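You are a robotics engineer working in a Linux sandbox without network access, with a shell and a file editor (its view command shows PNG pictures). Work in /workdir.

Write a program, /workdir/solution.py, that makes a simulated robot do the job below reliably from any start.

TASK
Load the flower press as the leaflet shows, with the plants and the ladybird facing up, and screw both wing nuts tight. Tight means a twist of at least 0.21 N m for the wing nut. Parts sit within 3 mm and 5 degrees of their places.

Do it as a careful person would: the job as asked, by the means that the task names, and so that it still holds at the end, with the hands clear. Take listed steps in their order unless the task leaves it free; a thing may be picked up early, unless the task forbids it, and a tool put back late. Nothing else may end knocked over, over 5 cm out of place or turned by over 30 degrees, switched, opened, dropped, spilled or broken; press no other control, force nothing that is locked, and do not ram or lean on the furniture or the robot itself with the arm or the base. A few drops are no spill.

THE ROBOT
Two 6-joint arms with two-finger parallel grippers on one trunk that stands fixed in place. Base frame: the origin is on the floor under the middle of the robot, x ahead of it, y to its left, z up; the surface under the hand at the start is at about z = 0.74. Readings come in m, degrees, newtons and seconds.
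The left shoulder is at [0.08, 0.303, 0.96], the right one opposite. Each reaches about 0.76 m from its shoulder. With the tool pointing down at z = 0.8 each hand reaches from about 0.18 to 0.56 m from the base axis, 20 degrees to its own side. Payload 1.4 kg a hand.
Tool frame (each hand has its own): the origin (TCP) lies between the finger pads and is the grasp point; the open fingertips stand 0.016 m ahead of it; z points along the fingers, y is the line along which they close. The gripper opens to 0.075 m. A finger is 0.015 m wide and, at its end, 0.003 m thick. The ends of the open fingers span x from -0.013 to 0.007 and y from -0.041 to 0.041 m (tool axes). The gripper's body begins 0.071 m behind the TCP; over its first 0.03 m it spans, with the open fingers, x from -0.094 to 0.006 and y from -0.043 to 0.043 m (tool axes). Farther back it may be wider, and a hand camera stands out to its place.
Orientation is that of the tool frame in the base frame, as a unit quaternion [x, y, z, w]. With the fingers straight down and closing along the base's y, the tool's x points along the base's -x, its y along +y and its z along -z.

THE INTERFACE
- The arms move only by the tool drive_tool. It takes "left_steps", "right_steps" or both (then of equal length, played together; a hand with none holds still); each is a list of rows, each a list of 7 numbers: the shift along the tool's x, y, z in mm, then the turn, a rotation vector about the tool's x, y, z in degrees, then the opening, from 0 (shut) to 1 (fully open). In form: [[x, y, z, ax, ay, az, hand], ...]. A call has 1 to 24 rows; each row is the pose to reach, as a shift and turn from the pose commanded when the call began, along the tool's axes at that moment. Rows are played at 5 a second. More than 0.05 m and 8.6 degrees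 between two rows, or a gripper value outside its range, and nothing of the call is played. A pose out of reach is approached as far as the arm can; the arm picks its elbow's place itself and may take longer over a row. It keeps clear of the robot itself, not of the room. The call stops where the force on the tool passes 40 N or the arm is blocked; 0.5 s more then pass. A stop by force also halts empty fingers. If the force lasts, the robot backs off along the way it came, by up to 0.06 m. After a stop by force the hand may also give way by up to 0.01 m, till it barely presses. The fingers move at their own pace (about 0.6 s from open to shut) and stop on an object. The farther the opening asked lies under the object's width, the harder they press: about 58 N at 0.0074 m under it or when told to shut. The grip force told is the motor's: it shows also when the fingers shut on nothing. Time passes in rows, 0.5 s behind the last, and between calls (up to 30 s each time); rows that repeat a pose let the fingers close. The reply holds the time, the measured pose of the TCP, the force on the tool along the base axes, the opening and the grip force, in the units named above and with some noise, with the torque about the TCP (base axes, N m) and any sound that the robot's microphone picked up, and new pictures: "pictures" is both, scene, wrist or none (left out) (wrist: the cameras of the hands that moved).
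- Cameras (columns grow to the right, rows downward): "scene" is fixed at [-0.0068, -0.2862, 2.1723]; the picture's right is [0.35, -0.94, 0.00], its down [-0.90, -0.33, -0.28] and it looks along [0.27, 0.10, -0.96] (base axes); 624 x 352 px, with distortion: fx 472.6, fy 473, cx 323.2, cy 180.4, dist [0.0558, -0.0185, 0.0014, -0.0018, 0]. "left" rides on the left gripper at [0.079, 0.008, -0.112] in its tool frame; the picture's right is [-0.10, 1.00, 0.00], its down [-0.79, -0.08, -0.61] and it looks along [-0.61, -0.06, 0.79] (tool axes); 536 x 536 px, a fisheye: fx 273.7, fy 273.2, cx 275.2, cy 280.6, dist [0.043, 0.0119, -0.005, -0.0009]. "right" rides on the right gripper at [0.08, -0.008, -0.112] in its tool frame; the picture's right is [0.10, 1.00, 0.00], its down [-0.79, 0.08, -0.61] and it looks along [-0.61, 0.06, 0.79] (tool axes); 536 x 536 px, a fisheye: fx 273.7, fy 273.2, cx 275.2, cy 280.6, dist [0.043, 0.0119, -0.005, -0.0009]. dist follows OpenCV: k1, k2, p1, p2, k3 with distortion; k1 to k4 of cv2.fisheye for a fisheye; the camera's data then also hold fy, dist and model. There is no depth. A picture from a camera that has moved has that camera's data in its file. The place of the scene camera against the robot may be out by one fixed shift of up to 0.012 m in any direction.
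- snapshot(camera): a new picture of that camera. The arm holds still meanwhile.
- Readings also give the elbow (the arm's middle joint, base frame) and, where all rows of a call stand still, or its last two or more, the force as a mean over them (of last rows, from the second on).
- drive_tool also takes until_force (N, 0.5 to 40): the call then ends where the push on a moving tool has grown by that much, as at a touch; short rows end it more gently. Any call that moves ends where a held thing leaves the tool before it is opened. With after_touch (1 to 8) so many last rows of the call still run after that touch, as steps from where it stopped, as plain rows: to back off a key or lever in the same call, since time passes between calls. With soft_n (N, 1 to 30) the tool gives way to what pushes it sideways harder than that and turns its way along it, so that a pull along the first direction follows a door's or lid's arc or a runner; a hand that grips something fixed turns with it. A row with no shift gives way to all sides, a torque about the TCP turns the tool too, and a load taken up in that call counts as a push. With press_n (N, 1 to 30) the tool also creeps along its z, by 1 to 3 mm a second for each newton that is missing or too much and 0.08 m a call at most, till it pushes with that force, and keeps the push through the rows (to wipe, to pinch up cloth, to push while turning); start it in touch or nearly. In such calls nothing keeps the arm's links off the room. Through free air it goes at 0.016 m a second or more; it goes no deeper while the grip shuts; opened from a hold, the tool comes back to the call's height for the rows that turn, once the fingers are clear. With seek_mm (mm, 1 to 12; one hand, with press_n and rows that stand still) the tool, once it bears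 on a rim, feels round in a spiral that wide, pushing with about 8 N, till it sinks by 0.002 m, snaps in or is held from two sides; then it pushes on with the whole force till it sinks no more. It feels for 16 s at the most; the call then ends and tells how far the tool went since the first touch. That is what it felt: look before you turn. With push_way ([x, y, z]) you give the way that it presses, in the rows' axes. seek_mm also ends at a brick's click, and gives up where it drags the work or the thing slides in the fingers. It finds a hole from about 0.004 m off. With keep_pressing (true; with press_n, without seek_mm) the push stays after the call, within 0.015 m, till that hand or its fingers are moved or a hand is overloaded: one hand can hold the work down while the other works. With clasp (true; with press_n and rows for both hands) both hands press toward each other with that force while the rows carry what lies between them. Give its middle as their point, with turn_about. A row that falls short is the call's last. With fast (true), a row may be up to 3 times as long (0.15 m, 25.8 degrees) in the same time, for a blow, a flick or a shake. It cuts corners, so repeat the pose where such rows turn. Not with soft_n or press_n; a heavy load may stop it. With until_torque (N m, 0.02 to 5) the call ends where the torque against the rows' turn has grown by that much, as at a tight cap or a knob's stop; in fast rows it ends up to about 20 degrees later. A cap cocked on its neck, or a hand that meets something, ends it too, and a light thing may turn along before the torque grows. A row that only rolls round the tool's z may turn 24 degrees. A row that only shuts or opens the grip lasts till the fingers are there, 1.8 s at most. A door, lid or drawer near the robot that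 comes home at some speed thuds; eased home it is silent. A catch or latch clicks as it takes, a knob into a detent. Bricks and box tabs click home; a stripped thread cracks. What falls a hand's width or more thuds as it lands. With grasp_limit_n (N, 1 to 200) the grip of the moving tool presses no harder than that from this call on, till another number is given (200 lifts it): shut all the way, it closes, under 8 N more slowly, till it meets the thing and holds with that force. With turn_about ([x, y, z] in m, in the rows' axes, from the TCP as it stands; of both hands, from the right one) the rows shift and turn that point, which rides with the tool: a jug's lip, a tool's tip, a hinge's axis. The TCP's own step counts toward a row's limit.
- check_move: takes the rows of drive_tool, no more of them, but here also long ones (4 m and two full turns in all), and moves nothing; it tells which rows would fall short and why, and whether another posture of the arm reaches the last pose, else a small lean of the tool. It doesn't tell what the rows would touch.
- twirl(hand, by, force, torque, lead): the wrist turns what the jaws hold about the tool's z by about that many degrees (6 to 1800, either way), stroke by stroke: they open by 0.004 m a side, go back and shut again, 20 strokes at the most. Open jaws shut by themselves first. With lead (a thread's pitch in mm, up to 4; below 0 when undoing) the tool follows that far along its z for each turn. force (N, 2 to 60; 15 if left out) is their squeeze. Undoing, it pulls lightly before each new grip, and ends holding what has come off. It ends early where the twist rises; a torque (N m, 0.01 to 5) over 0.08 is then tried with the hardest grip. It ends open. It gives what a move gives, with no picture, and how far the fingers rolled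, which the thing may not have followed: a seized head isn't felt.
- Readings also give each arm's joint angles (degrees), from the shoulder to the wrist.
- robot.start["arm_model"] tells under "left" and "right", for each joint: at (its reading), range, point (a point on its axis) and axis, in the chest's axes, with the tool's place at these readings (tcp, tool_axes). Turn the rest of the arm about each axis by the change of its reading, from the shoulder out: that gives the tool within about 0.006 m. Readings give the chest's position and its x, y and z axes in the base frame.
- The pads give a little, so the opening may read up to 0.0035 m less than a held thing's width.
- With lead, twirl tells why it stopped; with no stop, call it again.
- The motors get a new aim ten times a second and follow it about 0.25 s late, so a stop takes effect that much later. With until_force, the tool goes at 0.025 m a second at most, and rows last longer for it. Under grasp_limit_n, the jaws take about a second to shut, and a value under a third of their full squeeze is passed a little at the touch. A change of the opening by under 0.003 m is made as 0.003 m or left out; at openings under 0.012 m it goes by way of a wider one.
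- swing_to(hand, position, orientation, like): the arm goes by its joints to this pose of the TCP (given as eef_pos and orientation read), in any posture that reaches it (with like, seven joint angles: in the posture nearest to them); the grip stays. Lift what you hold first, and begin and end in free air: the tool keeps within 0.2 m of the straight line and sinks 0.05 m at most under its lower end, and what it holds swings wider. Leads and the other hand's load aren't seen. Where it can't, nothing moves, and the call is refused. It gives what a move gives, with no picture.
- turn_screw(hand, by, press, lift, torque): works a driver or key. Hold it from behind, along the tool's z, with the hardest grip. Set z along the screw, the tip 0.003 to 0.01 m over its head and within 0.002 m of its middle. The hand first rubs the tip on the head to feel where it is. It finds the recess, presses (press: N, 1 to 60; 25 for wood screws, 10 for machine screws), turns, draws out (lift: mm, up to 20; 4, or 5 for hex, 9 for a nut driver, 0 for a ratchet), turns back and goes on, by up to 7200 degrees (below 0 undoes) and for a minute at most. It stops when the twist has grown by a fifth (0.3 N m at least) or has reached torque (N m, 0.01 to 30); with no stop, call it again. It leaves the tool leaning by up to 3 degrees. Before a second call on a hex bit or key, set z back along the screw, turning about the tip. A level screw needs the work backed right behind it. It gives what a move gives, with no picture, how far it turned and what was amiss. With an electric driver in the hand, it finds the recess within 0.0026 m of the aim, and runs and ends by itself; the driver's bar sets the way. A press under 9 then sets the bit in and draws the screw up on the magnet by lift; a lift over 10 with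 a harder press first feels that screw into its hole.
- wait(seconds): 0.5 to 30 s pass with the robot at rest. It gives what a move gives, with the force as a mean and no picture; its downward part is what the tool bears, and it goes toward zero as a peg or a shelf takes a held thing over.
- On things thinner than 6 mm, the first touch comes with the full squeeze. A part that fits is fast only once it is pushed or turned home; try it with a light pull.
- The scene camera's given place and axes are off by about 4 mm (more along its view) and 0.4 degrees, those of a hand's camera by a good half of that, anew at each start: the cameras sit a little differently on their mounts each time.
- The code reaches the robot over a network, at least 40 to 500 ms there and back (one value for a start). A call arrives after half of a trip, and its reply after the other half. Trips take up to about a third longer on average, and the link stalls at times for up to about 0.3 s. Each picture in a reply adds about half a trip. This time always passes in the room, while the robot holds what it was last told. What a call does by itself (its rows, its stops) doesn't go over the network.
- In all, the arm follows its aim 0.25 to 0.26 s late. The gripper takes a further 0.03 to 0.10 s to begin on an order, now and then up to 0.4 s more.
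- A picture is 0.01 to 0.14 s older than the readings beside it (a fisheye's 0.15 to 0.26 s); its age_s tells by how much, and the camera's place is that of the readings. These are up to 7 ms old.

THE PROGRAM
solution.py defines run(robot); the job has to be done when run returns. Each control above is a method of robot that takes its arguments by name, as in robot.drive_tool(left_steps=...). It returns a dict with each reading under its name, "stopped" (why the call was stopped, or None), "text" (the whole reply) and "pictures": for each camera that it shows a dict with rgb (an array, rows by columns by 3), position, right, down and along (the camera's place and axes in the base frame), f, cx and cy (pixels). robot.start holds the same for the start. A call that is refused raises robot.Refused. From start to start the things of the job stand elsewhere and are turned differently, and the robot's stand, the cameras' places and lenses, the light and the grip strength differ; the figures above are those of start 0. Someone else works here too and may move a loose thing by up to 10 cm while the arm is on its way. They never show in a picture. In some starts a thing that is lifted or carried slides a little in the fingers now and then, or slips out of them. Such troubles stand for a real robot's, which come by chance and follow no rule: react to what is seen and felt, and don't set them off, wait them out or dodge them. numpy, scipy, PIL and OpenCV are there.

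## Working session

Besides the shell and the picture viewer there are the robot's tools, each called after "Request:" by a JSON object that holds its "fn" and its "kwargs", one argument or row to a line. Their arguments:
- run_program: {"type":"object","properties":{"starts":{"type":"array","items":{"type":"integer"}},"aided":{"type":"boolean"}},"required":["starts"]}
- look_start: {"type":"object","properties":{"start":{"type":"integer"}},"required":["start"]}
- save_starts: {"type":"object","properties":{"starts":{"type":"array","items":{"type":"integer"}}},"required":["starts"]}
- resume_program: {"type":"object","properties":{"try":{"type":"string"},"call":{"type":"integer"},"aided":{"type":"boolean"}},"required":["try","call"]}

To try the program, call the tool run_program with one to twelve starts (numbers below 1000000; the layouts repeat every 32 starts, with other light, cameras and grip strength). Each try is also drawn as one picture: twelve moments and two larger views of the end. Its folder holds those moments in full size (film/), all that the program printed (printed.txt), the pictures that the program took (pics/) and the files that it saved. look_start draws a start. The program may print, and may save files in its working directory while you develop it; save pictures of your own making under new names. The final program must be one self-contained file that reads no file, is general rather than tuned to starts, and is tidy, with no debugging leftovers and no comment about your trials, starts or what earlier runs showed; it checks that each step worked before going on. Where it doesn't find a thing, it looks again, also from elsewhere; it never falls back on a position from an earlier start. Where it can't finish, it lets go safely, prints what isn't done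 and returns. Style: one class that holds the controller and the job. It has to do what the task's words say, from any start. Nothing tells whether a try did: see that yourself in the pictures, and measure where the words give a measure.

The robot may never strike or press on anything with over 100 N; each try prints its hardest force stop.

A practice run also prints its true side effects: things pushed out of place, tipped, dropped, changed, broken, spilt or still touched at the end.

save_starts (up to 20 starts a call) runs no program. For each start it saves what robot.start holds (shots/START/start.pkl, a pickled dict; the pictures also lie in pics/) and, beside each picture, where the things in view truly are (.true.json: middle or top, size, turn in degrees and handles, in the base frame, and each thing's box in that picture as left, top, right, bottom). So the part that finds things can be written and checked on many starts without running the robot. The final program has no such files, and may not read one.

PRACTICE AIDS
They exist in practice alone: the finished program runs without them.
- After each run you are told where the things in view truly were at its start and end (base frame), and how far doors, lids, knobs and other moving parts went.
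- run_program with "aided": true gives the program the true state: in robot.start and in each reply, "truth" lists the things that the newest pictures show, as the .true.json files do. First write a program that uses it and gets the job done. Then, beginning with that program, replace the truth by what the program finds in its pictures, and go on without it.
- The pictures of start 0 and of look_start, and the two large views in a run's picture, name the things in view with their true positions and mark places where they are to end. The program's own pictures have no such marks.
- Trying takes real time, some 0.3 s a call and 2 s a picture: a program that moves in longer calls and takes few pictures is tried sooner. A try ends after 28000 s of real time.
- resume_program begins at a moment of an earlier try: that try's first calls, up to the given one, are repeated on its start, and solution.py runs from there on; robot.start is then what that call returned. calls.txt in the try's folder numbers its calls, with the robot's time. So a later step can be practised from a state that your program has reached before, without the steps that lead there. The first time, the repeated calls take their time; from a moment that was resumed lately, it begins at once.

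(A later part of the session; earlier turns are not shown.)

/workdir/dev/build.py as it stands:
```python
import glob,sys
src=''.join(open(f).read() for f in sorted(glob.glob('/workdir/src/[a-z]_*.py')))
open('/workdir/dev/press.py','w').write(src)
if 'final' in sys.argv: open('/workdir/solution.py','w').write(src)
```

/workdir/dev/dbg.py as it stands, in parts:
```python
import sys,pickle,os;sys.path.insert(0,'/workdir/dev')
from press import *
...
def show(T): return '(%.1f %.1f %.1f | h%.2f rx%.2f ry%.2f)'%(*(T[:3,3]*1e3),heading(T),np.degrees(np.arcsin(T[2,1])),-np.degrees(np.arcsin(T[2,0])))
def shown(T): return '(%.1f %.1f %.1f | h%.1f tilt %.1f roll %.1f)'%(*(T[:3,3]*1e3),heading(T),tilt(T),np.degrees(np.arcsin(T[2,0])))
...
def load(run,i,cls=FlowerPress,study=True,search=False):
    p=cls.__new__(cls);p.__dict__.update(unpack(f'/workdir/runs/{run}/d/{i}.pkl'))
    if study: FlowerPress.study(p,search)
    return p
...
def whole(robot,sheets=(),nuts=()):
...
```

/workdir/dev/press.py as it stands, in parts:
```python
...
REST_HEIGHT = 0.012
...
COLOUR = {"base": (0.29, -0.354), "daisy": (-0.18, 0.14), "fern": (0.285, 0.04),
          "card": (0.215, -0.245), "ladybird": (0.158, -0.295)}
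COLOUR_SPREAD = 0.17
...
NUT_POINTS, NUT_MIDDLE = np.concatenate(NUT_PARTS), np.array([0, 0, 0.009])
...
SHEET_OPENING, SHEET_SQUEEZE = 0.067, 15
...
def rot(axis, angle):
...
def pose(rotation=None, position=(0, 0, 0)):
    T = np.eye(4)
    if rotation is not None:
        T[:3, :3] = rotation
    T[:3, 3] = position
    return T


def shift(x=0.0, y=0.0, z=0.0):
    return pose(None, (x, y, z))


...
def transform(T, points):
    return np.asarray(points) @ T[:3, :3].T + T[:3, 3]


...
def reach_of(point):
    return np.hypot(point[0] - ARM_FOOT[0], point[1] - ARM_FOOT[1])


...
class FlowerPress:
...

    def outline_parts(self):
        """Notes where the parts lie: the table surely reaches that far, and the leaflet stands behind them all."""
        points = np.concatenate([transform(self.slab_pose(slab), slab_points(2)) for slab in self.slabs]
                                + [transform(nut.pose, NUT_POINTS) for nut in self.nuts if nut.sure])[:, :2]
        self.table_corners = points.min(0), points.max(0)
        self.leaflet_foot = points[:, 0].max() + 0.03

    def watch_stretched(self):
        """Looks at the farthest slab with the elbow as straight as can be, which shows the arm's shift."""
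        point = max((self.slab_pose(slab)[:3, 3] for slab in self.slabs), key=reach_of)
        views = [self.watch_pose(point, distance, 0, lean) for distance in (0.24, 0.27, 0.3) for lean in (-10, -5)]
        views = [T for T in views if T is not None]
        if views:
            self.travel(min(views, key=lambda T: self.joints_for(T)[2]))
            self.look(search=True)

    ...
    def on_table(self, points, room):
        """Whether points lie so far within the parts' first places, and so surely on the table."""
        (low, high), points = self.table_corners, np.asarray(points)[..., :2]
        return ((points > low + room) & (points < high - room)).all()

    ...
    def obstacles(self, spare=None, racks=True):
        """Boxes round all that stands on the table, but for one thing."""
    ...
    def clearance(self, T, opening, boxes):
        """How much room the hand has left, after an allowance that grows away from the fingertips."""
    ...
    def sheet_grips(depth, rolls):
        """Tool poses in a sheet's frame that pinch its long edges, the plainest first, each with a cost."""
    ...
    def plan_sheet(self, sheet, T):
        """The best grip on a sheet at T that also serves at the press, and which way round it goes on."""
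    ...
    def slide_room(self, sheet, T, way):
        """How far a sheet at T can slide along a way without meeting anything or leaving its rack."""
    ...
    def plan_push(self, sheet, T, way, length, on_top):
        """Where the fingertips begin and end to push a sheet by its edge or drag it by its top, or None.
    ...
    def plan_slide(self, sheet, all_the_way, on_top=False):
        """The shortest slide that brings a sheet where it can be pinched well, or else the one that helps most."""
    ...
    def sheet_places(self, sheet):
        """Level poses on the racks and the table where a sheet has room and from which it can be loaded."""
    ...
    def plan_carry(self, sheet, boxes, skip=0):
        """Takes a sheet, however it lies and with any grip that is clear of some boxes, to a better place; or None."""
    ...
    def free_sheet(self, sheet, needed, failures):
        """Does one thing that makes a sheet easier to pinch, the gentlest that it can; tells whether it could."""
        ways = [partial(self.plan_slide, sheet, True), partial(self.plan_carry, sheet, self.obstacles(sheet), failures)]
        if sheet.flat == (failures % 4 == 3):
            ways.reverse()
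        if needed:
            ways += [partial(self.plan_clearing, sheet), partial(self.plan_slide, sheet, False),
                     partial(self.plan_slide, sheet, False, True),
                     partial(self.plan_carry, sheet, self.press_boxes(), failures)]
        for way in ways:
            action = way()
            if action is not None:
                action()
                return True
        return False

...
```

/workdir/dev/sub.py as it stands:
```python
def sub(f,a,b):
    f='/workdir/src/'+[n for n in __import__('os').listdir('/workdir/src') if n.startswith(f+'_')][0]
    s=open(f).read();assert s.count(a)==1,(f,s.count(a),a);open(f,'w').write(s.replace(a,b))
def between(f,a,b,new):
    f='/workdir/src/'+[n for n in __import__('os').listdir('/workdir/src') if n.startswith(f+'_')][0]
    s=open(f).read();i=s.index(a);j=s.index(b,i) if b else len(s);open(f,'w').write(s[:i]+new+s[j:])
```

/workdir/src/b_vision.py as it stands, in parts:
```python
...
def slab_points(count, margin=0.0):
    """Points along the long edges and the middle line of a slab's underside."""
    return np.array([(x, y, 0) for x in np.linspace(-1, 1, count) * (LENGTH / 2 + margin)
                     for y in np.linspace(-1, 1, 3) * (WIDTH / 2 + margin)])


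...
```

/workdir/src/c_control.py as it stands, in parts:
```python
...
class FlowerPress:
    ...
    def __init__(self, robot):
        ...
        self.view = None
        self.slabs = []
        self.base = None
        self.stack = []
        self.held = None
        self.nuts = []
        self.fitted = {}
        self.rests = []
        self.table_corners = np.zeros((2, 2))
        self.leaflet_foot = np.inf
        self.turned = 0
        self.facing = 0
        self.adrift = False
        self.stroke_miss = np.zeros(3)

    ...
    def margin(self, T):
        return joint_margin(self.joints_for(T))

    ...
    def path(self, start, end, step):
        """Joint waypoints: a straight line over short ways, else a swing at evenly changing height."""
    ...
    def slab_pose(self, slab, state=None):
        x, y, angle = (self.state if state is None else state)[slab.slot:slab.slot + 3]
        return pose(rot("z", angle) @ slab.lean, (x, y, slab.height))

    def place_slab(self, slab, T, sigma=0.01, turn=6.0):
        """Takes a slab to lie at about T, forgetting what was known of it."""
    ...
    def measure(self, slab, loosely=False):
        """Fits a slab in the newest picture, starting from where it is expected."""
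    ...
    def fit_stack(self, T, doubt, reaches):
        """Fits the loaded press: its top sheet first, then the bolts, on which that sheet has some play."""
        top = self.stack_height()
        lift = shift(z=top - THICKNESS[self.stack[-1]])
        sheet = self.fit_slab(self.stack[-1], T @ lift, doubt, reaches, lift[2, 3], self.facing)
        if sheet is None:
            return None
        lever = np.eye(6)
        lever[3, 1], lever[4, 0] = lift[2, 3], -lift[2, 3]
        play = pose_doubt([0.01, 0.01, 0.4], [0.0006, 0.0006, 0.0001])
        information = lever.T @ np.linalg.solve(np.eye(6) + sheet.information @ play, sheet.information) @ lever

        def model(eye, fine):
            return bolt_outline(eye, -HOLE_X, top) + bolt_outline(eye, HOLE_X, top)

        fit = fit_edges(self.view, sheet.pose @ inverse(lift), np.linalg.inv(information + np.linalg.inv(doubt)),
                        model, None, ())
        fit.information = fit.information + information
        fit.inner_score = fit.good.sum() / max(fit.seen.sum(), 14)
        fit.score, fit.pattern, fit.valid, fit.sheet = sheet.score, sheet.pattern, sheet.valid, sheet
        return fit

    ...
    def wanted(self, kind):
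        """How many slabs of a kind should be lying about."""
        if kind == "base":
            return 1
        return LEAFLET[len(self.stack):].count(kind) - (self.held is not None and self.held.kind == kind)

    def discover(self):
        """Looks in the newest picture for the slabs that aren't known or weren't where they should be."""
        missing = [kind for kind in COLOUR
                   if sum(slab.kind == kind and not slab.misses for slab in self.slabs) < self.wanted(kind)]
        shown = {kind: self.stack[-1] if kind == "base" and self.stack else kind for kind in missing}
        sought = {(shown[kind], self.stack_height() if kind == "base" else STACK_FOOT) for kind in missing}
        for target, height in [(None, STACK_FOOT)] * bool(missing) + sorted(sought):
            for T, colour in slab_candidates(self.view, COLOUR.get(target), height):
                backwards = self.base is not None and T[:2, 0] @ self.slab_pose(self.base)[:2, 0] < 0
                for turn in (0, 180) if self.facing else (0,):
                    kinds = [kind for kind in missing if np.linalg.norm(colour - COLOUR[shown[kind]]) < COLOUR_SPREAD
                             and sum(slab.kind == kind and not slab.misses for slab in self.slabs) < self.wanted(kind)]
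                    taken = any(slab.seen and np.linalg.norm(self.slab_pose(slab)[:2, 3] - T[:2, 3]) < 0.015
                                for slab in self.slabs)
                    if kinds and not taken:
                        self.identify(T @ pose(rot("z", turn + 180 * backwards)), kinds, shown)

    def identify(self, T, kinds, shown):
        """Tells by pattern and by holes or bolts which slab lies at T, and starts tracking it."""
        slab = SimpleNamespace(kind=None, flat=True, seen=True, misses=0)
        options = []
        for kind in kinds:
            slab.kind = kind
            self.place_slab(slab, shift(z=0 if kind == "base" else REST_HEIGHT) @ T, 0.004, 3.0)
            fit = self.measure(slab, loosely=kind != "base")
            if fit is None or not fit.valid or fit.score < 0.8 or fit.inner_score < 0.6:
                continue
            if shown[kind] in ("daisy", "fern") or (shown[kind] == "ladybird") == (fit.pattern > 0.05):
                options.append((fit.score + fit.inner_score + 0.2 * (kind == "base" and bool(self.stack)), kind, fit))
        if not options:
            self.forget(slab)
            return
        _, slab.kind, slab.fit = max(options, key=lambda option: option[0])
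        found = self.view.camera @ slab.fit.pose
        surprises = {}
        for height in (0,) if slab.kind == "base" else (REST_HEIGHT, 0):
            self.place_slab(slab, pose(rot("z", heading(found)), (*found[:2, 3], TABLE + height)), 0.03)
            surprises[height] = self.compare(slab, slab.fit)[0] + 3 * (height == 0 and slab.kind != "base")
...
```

```bash
cd /workdir && cat > /tmp/e.py <<'E'
import sys;sys.path.insert(0,'/workdir/dev')
from sub import *
between('c','''                backwards = self.base is not None''','''        if not options:''','''                kinds = [kind for kind in missing if np.linalg.norm(colour - COLOUR[shown[kind]]) < COLOUR_SPREAD
                         and sum(slab.kind == kind and not slab.misses for slab in self.slabs) < self.wanted(kind)]
                taken = any(slab.seen and np.linalg.norm(self.slab_pose(slab)[:2, 3] - T[:2, 3]) < 0.015
                            for slab in self.slabs)
                backwards = self.base is not None and T[:2, 0] @ self.slab_pose(self.base)[:2, 0] < 0
                if kinds and not taken:
                    self.identify(T @ pose(rot("z", 180 * backwards)), kinds, shown)

    def identify(self, T, kinds, shown):
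        """Tells by pattern and by holes or bolts which slab lies at T, and starts tracking it."""
        slab = SimpleNamespace(kind=None, flat=True, seen=True, misses=0)
        options = []
        for kind, turn in itertools.product(kinds, (0, 180) if self.facing else (0,)):
            slab.kind = kind
            self.place_slab(slab, T @ pose(rot("z", turn), (0, 0, 0 if kind == "base" else REST_HEIGHT)), 0.004, 3.0)
            fit = self.measure(slab, loosely=kind != "base")
            if fit is None or not fit.valid or fit.score < 0.8 or fit.inner_score < 0.6:
                continue
            if shown[kind] in ("daisy", "fern") or (shown[kind] == "ladybird") == (fit.pattern > 0.05):
                merit = fit.score + fit.inner_score + 0.2 * (kind == "base" and bool(self.stack)) - 0.08 * bool(turn)
                options.append((merit, kind, fit))
''')
sub('c','''        fit.inner_score = fit.good.sum() / max(fit.seen.sum(), 14)
        fit.score,''','''        fit.inner_score = sheet.score if self.facing else fit.good.sum() / max(fit.seen.sum(), 14)
        fit.score,''')
E
python /tmp/e.py; python dev/build.py; cat > dev/u2.py <<'E'
import sys;sys.path.insert(0,'/workdir/dev')
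from dbg import *
for i in range(78,98):
    p=load('038_start105',i,search=True);print(i,p.base.seen,show(p.slab_pose(p.base)) if p.base.seen else '')
E
python dev/u2.py; tail -n 40 runs/038_start100/log.txt | cut -c1-170
```

```text
78 True (453.1 -314.8 740.0 | h168.83 rx0.00 ry-0.00)
79 True (452.4 -314.6 740.0 | h168.86 rx0.00 ry-0.00)
80 True (452.1 -313.6 740.0 | h168.87 rx0.00 ry-0.00)
81 True (452.8 -315.3 740.0 | h168.79 rx0.00 ry-0.00)
82 True (452.4 -313.8 740.0 | h168.93 rx0.00 ry-0.00)
83 True (451.0 -314.1 740.0 | h168.79 rx0.00 ry-0.00)
84 False 
85 True (454.4 -314.3 740.0 | h168.72 rx0.00 ry-0.00)
86 None 
87 True (452.3 -313.2 740.0 | h168.91 rx0.00 ry-0.00)
88 True (453.9 -316.1 740.0 | h169.07 rx0.00 ry-0.00)
89 None 
90 True (453.6 -313.6 740.0 | h168.71 rx0.00 ry-0.00)
91 None 
92 True (451.0 -311.9 740.0 | h169.54 rx0.00 ry-0.00)
93 True (452.8 -315.4 740.0 | h168.63 rx0.00 ry-0.00)
94 None 
95 None 
96 False 
97 None 
PIC 32 c 139 t337 base:F(0.51,-1) fern:T(1.00,4) lady:T(0.92,3) card:T(0.89,4) nut:T(0.89,61) B 328 -313 -108
PIC 33 c 141 t343 base:F(0.42,-1) fern:T(0.88,1) nut:T(0.85,66) B 328 -313 -108
< sits_on_press 141 False
   pick card (330.3 -54.8 752.0 | h-72.53 rx0.00 ry-0.00) flat along 4 lean 0
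PIC 34 c 143 t349 base:N lady:T(0.94,1) card:T(0.88,2) B 328 -313 -108
< pick_sheet 147 True
PIC 35 c 149 t363 base:T(0.72,0) card:T(0.85,-1) nut:T(0.77,68) nut:T(0.94,65) card:T(0.91,-1) B 327 -313 -107
PIC 36 c 151 t369 base:N card:T(0.98,-1) card:T(0.93,-1) B 327 -313 -107
< thread_sheet 161 True
PIC 37 c 164 t392 base:T(0.99,0) card:F(0.40,-1) B 328 -313 -107
< sits_on_press 164 True
< load_sheet 164 None
> load_sheet 164 fern
   pick fern (494.8 -504.0 752.0 | h-83.16 rx0.00 ry-0.00) flat along -4 lean 0
PIC 38 c 167 t400 base:N fern:T(0.93,4) B 328 -313 -107
< pick_sheet 172 True
   DROP (2, 0) 0.85 (416.2 -349.8 825.0 | h76.55 rx0.01 ry0.17)
PIC 39 c 176 t423 base:T(0.99,5) card:T(0.99,0) nut:T(0.94,77) fern:F B 328 -314 -107
< thread_sheet 176 False
PIC 40 c 180 t435 base:T(0.98,4) lady:T(0.95,0) card:T(0.99,2) fern:T(1.00,1) nut:T(0.88,67) nut:T(0.90,70) B 328 -313 -107
   pick fern (414.5 -357.8 740.0 | h-103.37 rx0.00 ry-0.00) flat along -4 lean 0
PIC 41 c 182 t443 base:T(0.99,3) card:T(0.99,1) fern:T(0.99,5) B 328 -314 -107
   low lean 0 miss 0.3 0.8 2.0 
< pick_sheet 189 True
PIC 42 c 191 t460 base:T(1.00,3) card:T(0.99,1) nut:T(0.95,76) fern:T(0.99,-1) B 328 -314 -107
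PIC 43 c 193 t465 base:N card:T(0.99,1) fern:T(0.93,-1) B 328 -313 -107
< thread_sheet 204 True
PIC 44 c 207 t489 base:T(0.98,0) card:T(0.99,1) B 328 -313 -107
< sits_on_press 207 True
< load_sheet 207 None
> load_sheet 207 card
> put_away 207
< put_away 209 None
    nut (508.5 -355.6 746.7 | h169.6 tilt 89.8 roll 19.4) True 0
    nut (525.4 -219.4 746.7 | h89.8 tilt 90.3 roll -4.9) True 0
    base (327.8 -313.0 740.0 | h-107.15 rx0.00 ry-0.00)
    ladybird (492.6 -6.8 752.0 | h-73.36 rx0.00 ry-0.00)
    card (572.2 -386.9 740.0 | h-91.41 rx0.00 ry-0.00)
   off [ 0.04 -0.21  0.43 -2.66  1.36  0.01] sag [ 0.00  0.08  0.07  0.56  0.61  0.00] play [-0.09 -0.03 -0.03 -0.04 -0.08 -0.06] 
   mount [-0.29  0.03  0.14 -0.95 -1.03 -2.16] +- [ 0.06  0.17  0.21  0.61  0.77  0.93] shift [-9.15  4.01  2.78] yield 11.5 lag [-0.15 -1.01 -0.76 -0.31 -0.64 -0.66] [ 0
```

```bash
cd /workdir && sed -n 20,60p runs/038_start100/log.txt | cut -c1-150; python dev/cs.py "038s100:3 038s100:26 038s100:30 038s100:32" 4 0,0,536,536 0.7; cat > dev/u3.py <<'E'
import sys;sys.path.insert(0,'/workdir/dev')
from dbg import *
p=load('038_start100',44);s=[x for x in p.slabs if x.kind=='card'][0];T=p.slab_pose(s)
print(p.table_corners,p.leaflet_foot,[show(r) for r in p.rests],reach_of(T[:3,3]))
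for way in (T[:3,1],-T[:3,1],T[:3,0],-T[:3,0]):
    r=p.slide_room(s,T,way);print(way,r,p.plan_push(s,T,way,.04,False) is not None,p.plan_push(s,T,way,.04,True) is not None)
print(len(p.sheet_places(s)))
for cost,grip in p.sheet_grips(-.0002,(0,)):
    U=T@grip
    if p.margin(U)>0: print(cost,'%.1f %.1f %.1f'%(p.margin(U),p.margin(shift(z=.015)@U),1e3*p.clearance(shift(z=.002)@U,SHEET_OPENING,p.obstacles(s))))
E
python dev/u3.py
```

```text
PIC 12 c 36 t95 base:T(0.91,1) card:T(0.91,3) card:T(0.98,0) fern:T(1.00,0) dais:T(0.92,-1) nut:T(0.94,62) B 328 -313 -108
> carry_sheet 36 daisy  
   pick daisy (385.2 -222.0 750.6 | h-82.02 rx-21.98 ry-0.43) ASLANT along -16 lean -0
PIC 13 c 38 t102 base:F(0.64,-1) card:T(0.73,0) dais:T(0.95,-1) B 328 -313 -108
   low lean -0 miss 0.5 -1.0 2.0 
  call 45 t 116.5 tool (385.6 -205.6 775.1 | h98.17 rx0.16 ry-0.14) w 0.0266 F [0.6, -0.5, 0.0] 0.02 stopped in row 4 (right hand): the held thing lef
< pick_sheet 45 True
> resume_command 46
< resume_command 47 None
   low lean -0 miss -1.4 -0.7 0.2 
PIC 14 c 58 t142 base:N card:T(0.93,2) lady:T(0.88,3) B 328 -313 -108
< carry_sheet 58 None
PIC 15 c 60 t148 base:T(0.97,2) card:T(0.88,0) card:T(0.92,2) fern:T(0.96,0) lady:T(0.98,0) nut:T(0.89,82) nut:T(0.81,68) B 328 -313 -108
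PIC 16 c 62 t154 base:T(0.98,3) lady:T(0.81,3) nut:T(0.98,86) nut:T(0.91,72) B 328 -313 -108
PIC 17 c 65 t163 base:T(0.94,2) card:T(0.89,2) lady:T(0.90,1) nut:T(0.92,72) B 328 -313 -108
PIC 18 c 67 t169 base:N card:T(1.00,0) lady:T(0.91,3) nut:T(0.89,75) B 328 -313 -108
PIC 19 c 69 t175 base:T(0.97,1) card:T(0.91,6) card:T(0.98,0) fern:T(0.99,0) dais:T(0.95,-1) nut:T(0.92,59) B 328 -313 -108
> carry_sheet 69 daisy  
   pick daisy (402.3 -220.2 746.6 | h-84.55 rx-15.14 ry0.26) ASLANT along -24 lean -0
PIC 20 c 72 t183 base:N card:T(0.91,2) dais:T(0.88,-1) B 328 -313 -108
   low lean -0 miss -0.0 0.0 1.9 
< pick_sheet 79 True
   low lean -0 miss -0.5 2.2 2.2 
PIC 21 c 89 t221 base:N card:T(0.96,2) lady:T(0.94,3) B 328 -313 -108
< carry_sheet 89 None
PIC 22 c 91 t226 base:T(1.00,4) card:T(0.93,1) fern:T(0.95,1) lady:T(0.95,1) dais:T(0.94,1) nut:T(0.85,74) nut:T(0.89,70) B 328 -313 -108
   slide daisy (404.3 -28.8 752.0 | h-72.38 rx0.00 ry-0.00) flat by [ 31.45   9.99] 0.045 0
PIC 23 c 93 t232 base:N card:T(0.99,5) dais:T(0.98,1) B 328 -313 -108
PIC 24 c 102 t249 base:N lady:T(0.86,1) dais:T(0.93,1) card:T(0.99,1) B 328 -313 -108
   pick daisy (413.9 -23.9 752.0 | h-72.17 rx0.00 ry-0.00) flat along -4 lean 0
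PIC 25 c 105 t258 base:N lady:T(0.99,3) dais:T(0.94,2) card:T(0.97,2) B 328 -313 -108
< pick_sheet 109 True
PIC 26 c 111 t272 base:T(0.97,4) card:T(1.00,2) fern:T(0.99,1) dais:T(0.99,-1) B 328 -313 -108
PIC 27 c 113 t277 base:N fern:T(0.98,1) dais:T(0.91,-1) B 328 -313 -108
< thread_sheet 119 True
PIC 28 c 122 t295 base:T(0.98,0) fern:T(0.99,0) B 328 -313 -108
< sits_on_press 122 True
< load_sheet 122 None
> load_sheet 122 card
   pick card (405.4 -514.9 752.0 | h-83.18 rx0.00 ry-0.00) flat along -4 lean 0
PIC 29 c 124 t300 base:N card:T(0.93,1) fern:T(0.93,1) B 328 -313 -108
(array([ 0.27, -0.60]), array([ 0.54,  0.08])) 0.5742643973565128 ['(320.3 -57.9 752.0 | h-72.95 rx0.00 ry-0.00)', '(406.6 -32.0 752.0 | h-73.10 rx0.00 ry-0.00)', '(406.7 -515.0 752.0 | h-82.99 rx0.00 ry-0.00)', '(495.6 -503.7 752.0 | h-83.01 rx0.00 ry-0.00)', '(492.4 -6.0 752.0 | h-73.18 rx0.00 ry-0.00)'] 0.5195433709276164
[ 1.00 -0.02  0.00] 0.0 False False
[-1.00  0.02 -0.00] 0.0 False True
[-0.02 -1.00  0.00] 0.0 False True
[ 0.02  1.00 -0.00] 0.0 True True
6
0.0 5.2 3.8 -34.7
0.0 16.2 14.5 -34.7
1.0 12.5 11.2 -34.7
1.0 8.3 7.1 -35.1
1.0 1.2 -0.6 -34.4
1.0 11.1 9.8 -34.3
1.0 18.3 16.8 -34.7
1.0 17.1 15.0 -35.1
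1.0 14.7 13.4 -34.4
2.0 17.3 15.7 -34.7
2.0 14.0 12.7 -35.1
2.0 10.6 9.3 -34.4
2.0 10.8 9.6 -35.5
2.0 2.4 0.5 -34.3
2.0 17.1 16.4 -34.7
2.0 12.8 11.1 -34.7
2.0 17.9 16.3 -35.1
2.0 8.8 7.4 -33.9
2.0 18.3 17.1 -34.4
2.0 17.6 15.3 -35.5
2.0 13.2 12.1 -34.0
3.0 19.0 17.4 -34.7
3.0 17.8 16.2 -35.1
3.0 16.2 14.6 -34.4
3.0 15.5 13.8 -35.5
3.0 2.3 0.9 -35.0
3.0 8.2 6.7 -34.0
3.0 6.1 4.5 -34.7
3.0 15.3 14.6 -35.1
3.0 18.3 17.7 -34.4
3.0 14.3 12.1 -35.0
3.0 17.1 15.6 -35.5
3.0 5.9 4.4 -33.6
3.0 17.8 16.7 -34.0
4.0 18.2 16.0 -35.1
4.0 19.4 18.2 -34.3
4.0 18.0 15.6 -35.5
4.0 14.6 13.4 -34.0
4.0 9.0 7.3 -35.0
4.0 12.8 12.3 -35.5
4.0 19.1 18.5 -34.0
5.0 16.7 14.3 -35.4
5.0 19.4 18.1 -34.0
```

View /workdir/view/a.jpg

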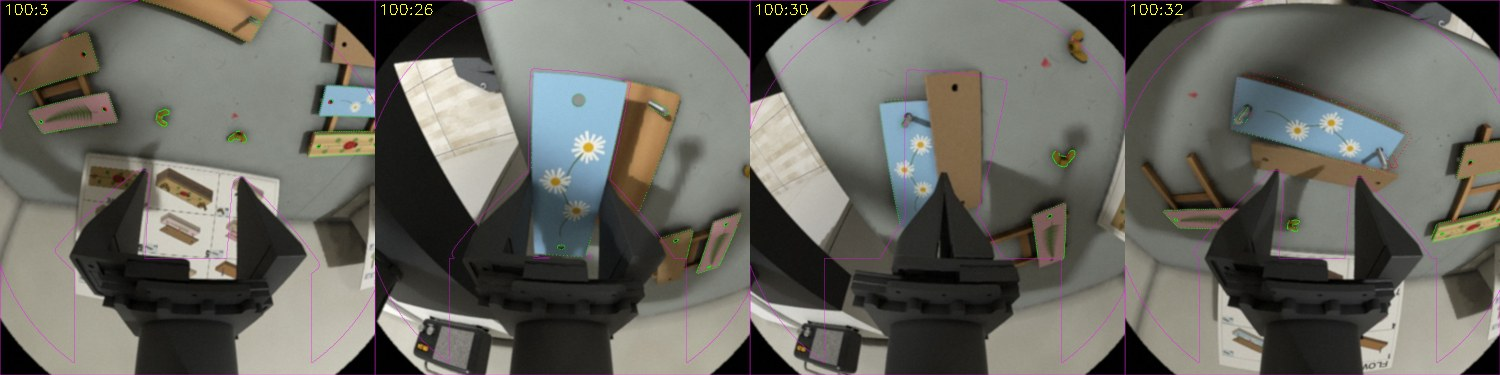

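```bash
cd /workdir && cat src/f_nuts.py
```

```text
    # ------------------------------------------------------------ finding nuts

    def grounded(self, T):
        """A nut's measured pose, set down on the table or the press if it is nearly there."""
        lowest = transform(T, NUT_POINTS)[:, 2].min()
        gap = min(lowest - TABLE, lowest - TABLE - self.stack_height(), key=abs)
        sight = T[:3, 3] - self.view.camera[:3, 3]
        sight /= np.linalg.norm(sight)
        way = 2 * sight * sight[2] + [0, 0, 1]
        return shift(*-gap * way / way[2]) @ T if abs(gap) < 0.008 or lowest < TABLE else T

    def spot_nuts(self):
        """Updates the list of loose nuts from the newest picture."""
        view = self.view
        eye = view.camera[:3, 3]
        for nut in self.nuts:
            T = inverse(view.camera) @ nut.pose
            points = transform(T, NUT_POINTS)
            shown = (not is_hidden(view, project(view, points)).any() and 0 < points[:, 2].min() < 0.3
                     and in_plain_sight(view, nut.pose[:3, 3]))
            nut.seen = False if shown else None
            if shown and points[:, 2].min() < 0.17:
                nut.fit = fit_nut(view, T, pose_doubt(4, 0.0015), (8, 5, 3))
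                if nut.fit.match > 0.6 and nut.fit.score > 0.87:
                    nut.pose, nut.seen, nut.sure, nut.misses = self.grounded(view.camera @ nut.fit.pose), True, True, 0
        top, spots = TABLE + self.stack_height(), []
        if self.base is not None:
            to_press = inverse(self.slab_pose(self.base))
            spots = [spot for spot in brass_spots(view, top)
                     if (abs(transform(to_press, spot)[:2]) < [LENGTH / 2 + 0.003, WIDTH / 2 + 0.003]).all()]
        fits = [lying_nut(view, spot) for spot in spots + brass_spots(view, TABLE)
                if not any(np.linalg.norm(self.on_bolt(side, 0)[:3, 3] - spot) < 0.02 for side in self.fitted)
                and not any(nut.seen for nut in self.nuts_near(spot))]
        for fit in sorted(fits, key=lambda fit: -fit.match - fit.score):
            T = self.grounded(view.camera @ fit.pose)
            known = self.nuts_near(transform(T, NUT_MIDDLE))
            pixels = [project(view, transform(other.pose, NUT_MIDDLE))
                      for other in [fit] + [nut.fit for nut in self.nuts if nut.seen]]
            if (fit.match < 0.45 or fit.score < 0.6 or fit.seen.mean() < 0.9
                    or any(np.linalg.norm(pixel - pixels[0]) < 8 for pixel in pixels[1:])):
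                continue
            nut = known[0] if known else SimpleNamespace(kind="nut", eye=eye, sure=False, awkward=False)
            self.nuts += [] if known else [nut]
            nut.pose, nut.fit, nut.seen, nut.misses = T, fit, True, 0
            nut.sure = nut.sure or np.linalg.norm(eye - nut.eye) > 0.05 or np.linalg.norm(eye - T[:3, 3]) < 0.22
        for nut in self.nuts:
            nut.misses += nut.seen is False
        self.nuts = sorted((nut for nut in self.nuts if nut.sure or not nut.misses), key=lambda nut: nut.misses)[:4]

    def nuts_near(self, point):
        return [nut for nut in self.nuts if np.linalg.norm(transform(nut.pose, NUT_MIDDLE) - point) < 0.018]

    def measure_held_nut(self):
        """Measures how the nut in the hand lies before the camera, and hides what it covers.

        It may have swung about its wing tips or slid up or down. Its distance is kept as it was gripped.
        """
        nut, view = self.held, self.view
        up = view.camera[2, :3]
        guesses = [shift(*slide * up) @ nut.gripped @ shift(z=WING_GRIP) @ pose(rot("x", swing)) @ shift(z=-WING_GRIP)
                   for slide in (0, -0.004, 0.004) for swing in range(-120, 121, 15)]
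        guesses.sort(key=lambda guess: -nut_match(view, guess)[0])
        options = []
        for guess in [nut.gripped] + guesses[:3]:
            doubt = pose_doubt([4, 2, 4], [0.0015, 0.00025, 0.00025])
            doubt[3:, 3:] += np.outer(*[0.0004 * up @ guess[:3, :3]] * 2)
            fit = fit_nut(view, guess, doubt, (6, 4, 3))
            change = np.linalg.norm(untwist(inverse(nut.gripped) @ guess) / np.repeat([1, 0.01], 3))
            options.append((fit.match + 0.5 * fit.score - 0.08 * np.sqrt(change), fit))
        nut.fit = max(options, key=lambda option: option[0])[1]
        nut.seen = nut.fit.match > 0.4 and nut.fit.score > 0.55
        if nut.seen:
            nut.in_camera = nut.fit.pose
        for part in NUT_PARTS:
            hide(view, transform(nut.in_camera, part), 2)

    def measure_fitted_nut(self, nut):
        """Measures a nut on its bolt, whichever way its wings stand, and hides what it covers."""
        view = self.view
        nut.seen = None
        T = inverse(view.camera) @ self.on_bolt(nut.side, nut.height)
        if T[2, 3] < 0.4 * np.linalg.norm(T[:3, 3]) or T[2, 3] > 0.45:
            return
        guesses = [T @ pose(rot("z", angle)) for angle in range(0, 180, 12)]
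        guesses.sort(key=lambda guess: -nut_match(view, guess, slide=True)[0])
        nut.fit = max((fit_nut(view, guess, pose_doubt([2, 2, 8], 0.002), (8, 5, 3)) for guess in guesses[:2]),
                      key=lambda fit: fit.match + 0.5 * fit.score)
        if nut.fit.seen.mean() > 0.4:
            nut.seen = bool(nut.fit.match > 0.5 and nut.fit.score > 0.6 and tilt(view.camera @ nut.fit.pose) < 12)
        for part in NUT_PARTS:
            hide(view, transform(nut.fit.pose if nut.seen else guesses[0], part), 2 if nut.seen else 4)

    # ------------------------------------------------------------ handling nuts

    @staticmethod
    def nut_grip(T, flip, lean):
        """The tool pose that pinches the wing tips of a nut at T, leaning about the line between them.

        For a lying nut the fingertips' lower corner stands on the table, with the wing amid what lies over it.
        """
        R = rot("z", heading(T) + 90 + flip) @ rot("y", lean) @ DOWN
        point = transform(T, [0, 0, WING_GRIP])
        if tilt(T) < 20:
            return pose(R, point - R @ [-0.0055, 0, FINGERTIP - 0.008])
        floor = transform(T, NUT_POINTS)[:, 2].min()
        height = max(point[2] - floor - abs(T[2, 0]) * WING_SPAN / 2, 0.0015)
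        low, high = sorted(TIP_CORNERS @ R.T, key=lambda corner: corner[2])
        end, slope = (high - low) * [1, 1, 0], np.tan(np.radians(max(abs(lean), 1)))
        width = np.linalg.norm(end)
        return pose(R, [*point[:2], floor] - end * (min(height / slope, width) - height * slope) / 2 / width - low)

    def free_spots(self, nut, boxes):
        """A few well-spread places for a nut, clear also of where another one was seen last."""
        taken = [other.pose[:3, 3] for other in self.nuts if other is not nut]
        chosen = []
        for spot in self.table_spots(boxes):
            if self.on_table(spot, 0.03) and all(np.linalg.norm(spot - other) > 0.045 for other in chosen + taken):
                chosen.append(spot)
        return chosen[:8]

    def easiest_place(self, tool, middle, boxes, spots, start):
        """The reachable pose nearest to joint angles start that carries a tool pose, and a point under it, to a spot."""
        options = []
        for spot in spots:
            for turn in range(0, 360, 20):
                place = pose(rot("z", turn), spot) @ shift(*-middle) @ tool
                if self.margin(place) > 10 and self.can_reach(place, NUT_OPENING, boxes):
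                    options.append((abs(self.joints_for(place) - start).sum(), place))
            if options:
                return min(options, key=lambda option: option[0])[1]
        return None

    def standing_place(self, in_tool, most, boxes, spots, start):
        """Where to let go of a nut held like this so that it leans by no more than most and settles upright."""
        swing = swing_of(in_tool)
        leans = [lean for lean in range(-48, 49, 3) if abs(lean - swing) <= most]
        for lean in sorted(leans, key=lambda lean: max(abs(lean - swing), 12) + 0.1 * abs(lean)):
            tool = pose(rot("y", lean) @ DOWN)
            foot = np.array([*(tool @ in_tool)[:2, 3], transform(tool @ in_tool, NUT_POINTS)[:, 2].min()])
            if self.clearance(shift(z=TABLE + 0.002 - foot[2]) @ tool, NUT_OPENING, []) > 0:
                place = self.easiest_place(tool, foot, boxes, spots, start)
                if place is not None:
                    return place
        return None

    def plan_righting(self, T, boxes, spots, skip=0):
        """A grip on a lying nut at T and a pose to let go at, from which it settles with its wings up."""
        leans = np.roll((30, 35, 25, 40, -30, -35, -25, -40, 20, -20), -3 * skip)
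        for most, lean, flip in itertools.product((24, 32, 38), leans, (0, 180)):
            grasp = self.nut_grip(T, flip, lean)
            if abs(swing_of(inverse(grasp) @ T)) < most + 48 and self.can_reach(grasp, NUT_OPENING, boxes):
                place = self.standing_place(inverse(grasp) @ T, most, boxes, spots, self.joints_for(grasp))
                if place is not None:
                    return SimpleNamespace(grip=partial(self.nut_grip, flip=flip, lean=lean), place=place, neat=True)
        return None

    def plan_transfer(self, T, boxes, spots):
        """A grip on a nut at T and a pose that sets it down, upright or flat on its side, where it is easy to handle."""
        wings = rot("z", heading(T))
        tipped = np.sign(T[2, 1]) * max(0, tilt(T) - 90)
        laid = wings @ rot("x", -tipped) @ wings.T @ T[:3, :3]
        for lean, flip in itertools.product((10, -10, 0, 20, -20, 30, -30, -40), (0, 180)):
            grasp = self.nut_grip(T, flip, lean)
            if not self.can_reach(grasp, NUT_OPENING, boxes):
                continue
            for spot, turn in itertools.product(spots[:4], range(0, 360, 30)):
                R = rot("z", turn) @ laid
                goal = pose(R, spot - [*(R @ NUT_MIDDLE)[:2], (NUT_POINTS @ R[2]).min()])
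                place = goal @ inverse(T) @ grasp
                if (self.margin(place) > 8 and self.can_reach(place, NUT_OPENING, boxes)
                        and (tilt(T) < 20 or self.plan_righting(goal, boxes, spots[:3]))):
                    return SimpleNamespace(grip=partial(self.nut_grip, flip=flip, lean=lean), place=place, neat=True)
        return None

    def plan_rescue(self, T, boxes, spots, skip=0):
        """Any grip at all on a nut that lies close to something, and a free place to take it to."""
        def grip(T, R, ahead, height):
            corners = TIP_CORNERS @ R.T
            middle = transform(T, NUT_MIDDLE) - corners.mean(0) + ahead * R[:, 0]
            return pose(R, (*middle[:2], transform(T, NUT_POINTS)[:, 2].min() + height - corners[:, 2].min()))

        turns = sorted(range(0, 360, 10), key=lambda turn: abs(wrap(turn + 90 * skip, 180)))
        for height, ahead, lean, turn in itertools.product((0.002, 0.005), (0, -0.005, 0.005), (0, 20, 40), turns):
            outward = rot("z", bearing(T[:3, 3]))
            R = outward @ rot("y", -lean) @ outward.T @ rot("z", heading(T) + turn) @ DOWN
            grasp = grip(T, R, ahead, height)
            if abs(R[2, 1]) < 0.1 and self.can_reach(grasp, NUT_OPENING, boxes):
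                under = np.array([*transform(T, NUT_MIDDLE)[:2], transform(T, NUT_POINTS)[:, 2].min()])
                place = self.easiest_place(grasp, under, boxes, spots, self.joints_for(grasp))
                if place is not None:
                    return SimpleNamespace(grip=partial(grip, R=R, ahead=ahead, height=height), place=place, neat=False)
        return None

    def pick_nut(self, nut, grip, neat=True):
        """Pinches a nut, if neat by its wing tips, and lifts it; tells whether it is in the hand."""
        planned = nut.pose
        self.travel(self.raised(grip(planned), 0.025), grip=NUT_OPENING / FULL_OPENING)
        self.look(search=True)
        if nut.seen and nut.pose[:2, 0] @ planned[:2, 0] < 0:
            nut.pose = nut.pose @ pose(rot("z", 180))
        if nut.seen is False or np.linalg.norm(untwist(inverse(planned) @ nut.pose) / np.repeat([0.3, 0.012], 3)) > 1:
            return False
        grasp, upright = grip(nut.pose), tilt(nut.pose) < 20
        if self.margin(grasp) < 1:
            return False
        self.lower_onto(grasp, 0.0012, 0.0025 * (neat and not upright))
        held = inverse(self.tool()) @ nut.pose @ pose(rot("z", 180 * (nut.pose[:3, 0] @ grasp[:3, 1] > 0)))
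        nut.in_camera = nut.gripped = inverse(self.mount()) @ shift(y=-transform(held, NUT_MIDDLE)[1]) @ held
        self.nuts = [other for other in self.nuts if other is not nut]
        self.set_grip(0, STROKE_SQUEEZE if upright else NUT_SQUEEZE, 7)
        if self.holds_nut() or not neat:
            self.move(self.raised(self.tool(), 0.02), step=0.006)
        if self.holds_nut() or not neat:
            self.held = nut
            return True
        self.let_go(NUT_OPENING)
        self.watch(*nut.pose[:2, 3], 0.2)
        return False

    def holds_nut(self):
        return abs(self.reply["right_width"] - WING_SPAN) < 0.005

    def put_nut_down(self, place):
        """Sets the held nut down so that it just touches the table, lets go, and looks at it."""
        if self.travel(self.raised(place, 0.02)):
            self.look()
            lowest = transform(place @ self.mount() @ self.held.in_camera, NUT_POINTS)[:, 2].min()
            self.lower_onto(shift(z=np.clip(TABLE - lowest, -0.003, 0.01)) @ place, 0.005, 0.001)
        self.let_go(NUT_OPENING)
        self.look(search=True)

    def take_nut(self):
        """Gets a nut into the hand with its wings up, first standing it up on the table if it lies."""
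        near = self.tool()[:2, 3]
        for attempt in range(30):
            nuts = self.search(lambda: [nut for nut in self.nuts if nut.sure and not nut.misses],
                               near, *(nut.pose[:2, 3] for nut in self.nuts))
            if not nuts:
                raise RuntimeError("a wing nut can't be found")
            nut = min(nuts, key=lambda nut: (tilt(nut.pose) > 20) + 2 * nut.awkward + np.linalg.norm(nut.pose[:2, 3] - near))
            boxes, upright, near = self.obstacles(nut), tilt(nut.pose) < 20, nut.pose[:2, 3]
            grips = [partial(self.nut_grip, flip=flip, lean=SCREW_LEAN) for flip in (0, 180)]
            grips = [grip for grip in grips if upright and self.can_reach(grip(nut.pose), NUT_OPENING, boxes)]
            if grips:
                if self.pick_nut(nut, max(grips, key=lambda grip: self.margin(grip(nut.pose)))):
                    return nut
                continue
            spots = self.free_spots(nut, boxes)
            plan = (not upright and attempt % 4 < 3 and self.plan_righting(nut.pose, boxes, spots, attempt // 2)
                    or attempt % 8 < 7 and self.plan_transfer(nut.pose, boxes, spots)
                    or self.plan_rescue(nut.pose, boxes, spots, attempt)
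                    or nut.awkward and self.plan_rescue(nut.pose, self.obstacles(nut, racks=False), spots, attempt))
            if not plan:
                nut.awkward = True
                self.watch(*near, 0.18, 50 * (attempt % 3 - 1))
            elif self.pick_nut(nut, plan.grip, plan.neat):
                self.put_nut_down(plan.place)
                near = self.tool()[:2, 3]
        raise RuntimeError("a wing nut couldn't be stood up")
```

```bash
cd /workdir && cat > /tmp/e.py <<'E'
import sys;sys.path.insert(0,'/workdir/dev')
from sub import *
between('d','    def outline_parts(self):','    def watch_stretched','''    def outline_parts(self):
        """Notes where parts have lain: the table surely reaches that far, and the leaflet stands behind them all."""
        parts = [transform(self.slab_pose(slab), slab_points(2)) for slab in self.slabs]
        parts += [transform(nut.pose, NUT_POINTS) for nut in self.nuts if nut.sure]
        points = np.vstack([np.concatenate(parts)[:, :2], *self.table_corners])
        self.table_corners = points.min(0), points.max(0)
        self.leaflet_foot = points[:, 0].max() + 0.03

''')
sub('d','''"""Whether points lie so far within the parts' first places, and so surely on the table."""''','''"""Whether points lie so far within the parts' outline, and so surely on the table."""''')
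sub('c','self.table_corners = np.zeros((2, 2))','self.table_corners = ()')
sub('e','''        if needed:
            ways +=''','''        if needed:
            self.outline_parts()
            ways +=''')
sub('f','''                nut.awkward = True
''','''                nut.awkward = True
                self.outline_parts()
''')
E
python /tmp/e.py; python dev/build.py; cat > dev/u3.py <<'E'
import sys;sys.path.insert(0,'/workdir/dev')
from dbg import *
p=load('038_start100',44);s=[x for x in p.slabs if x.kind=='card'][0];T=p.slab_pose(s)
p.outline_parts();print(p.plan_sheet(s,T),p.plan_slide(s,True),p.plan_carry(s,p.obstacles(s)) is not None)
E
python dev/u3.py | cut -c1-200 | tail -3
cat > solution.py <<'E'
import sys;sys.path.insert(0,'/workdir/dev')
from dbg import *
def run(robot): whole(robot,nuts=(0,1,2,3))
E
```

```text
       [ 0.91, -0.02, -0.42, -0.44],
       [-0.42,  0.00, -0.91,  0.76],
       [ 0.00,  0.00,  0.00,  1.00]]), opening=0.03, press=0)) True
```

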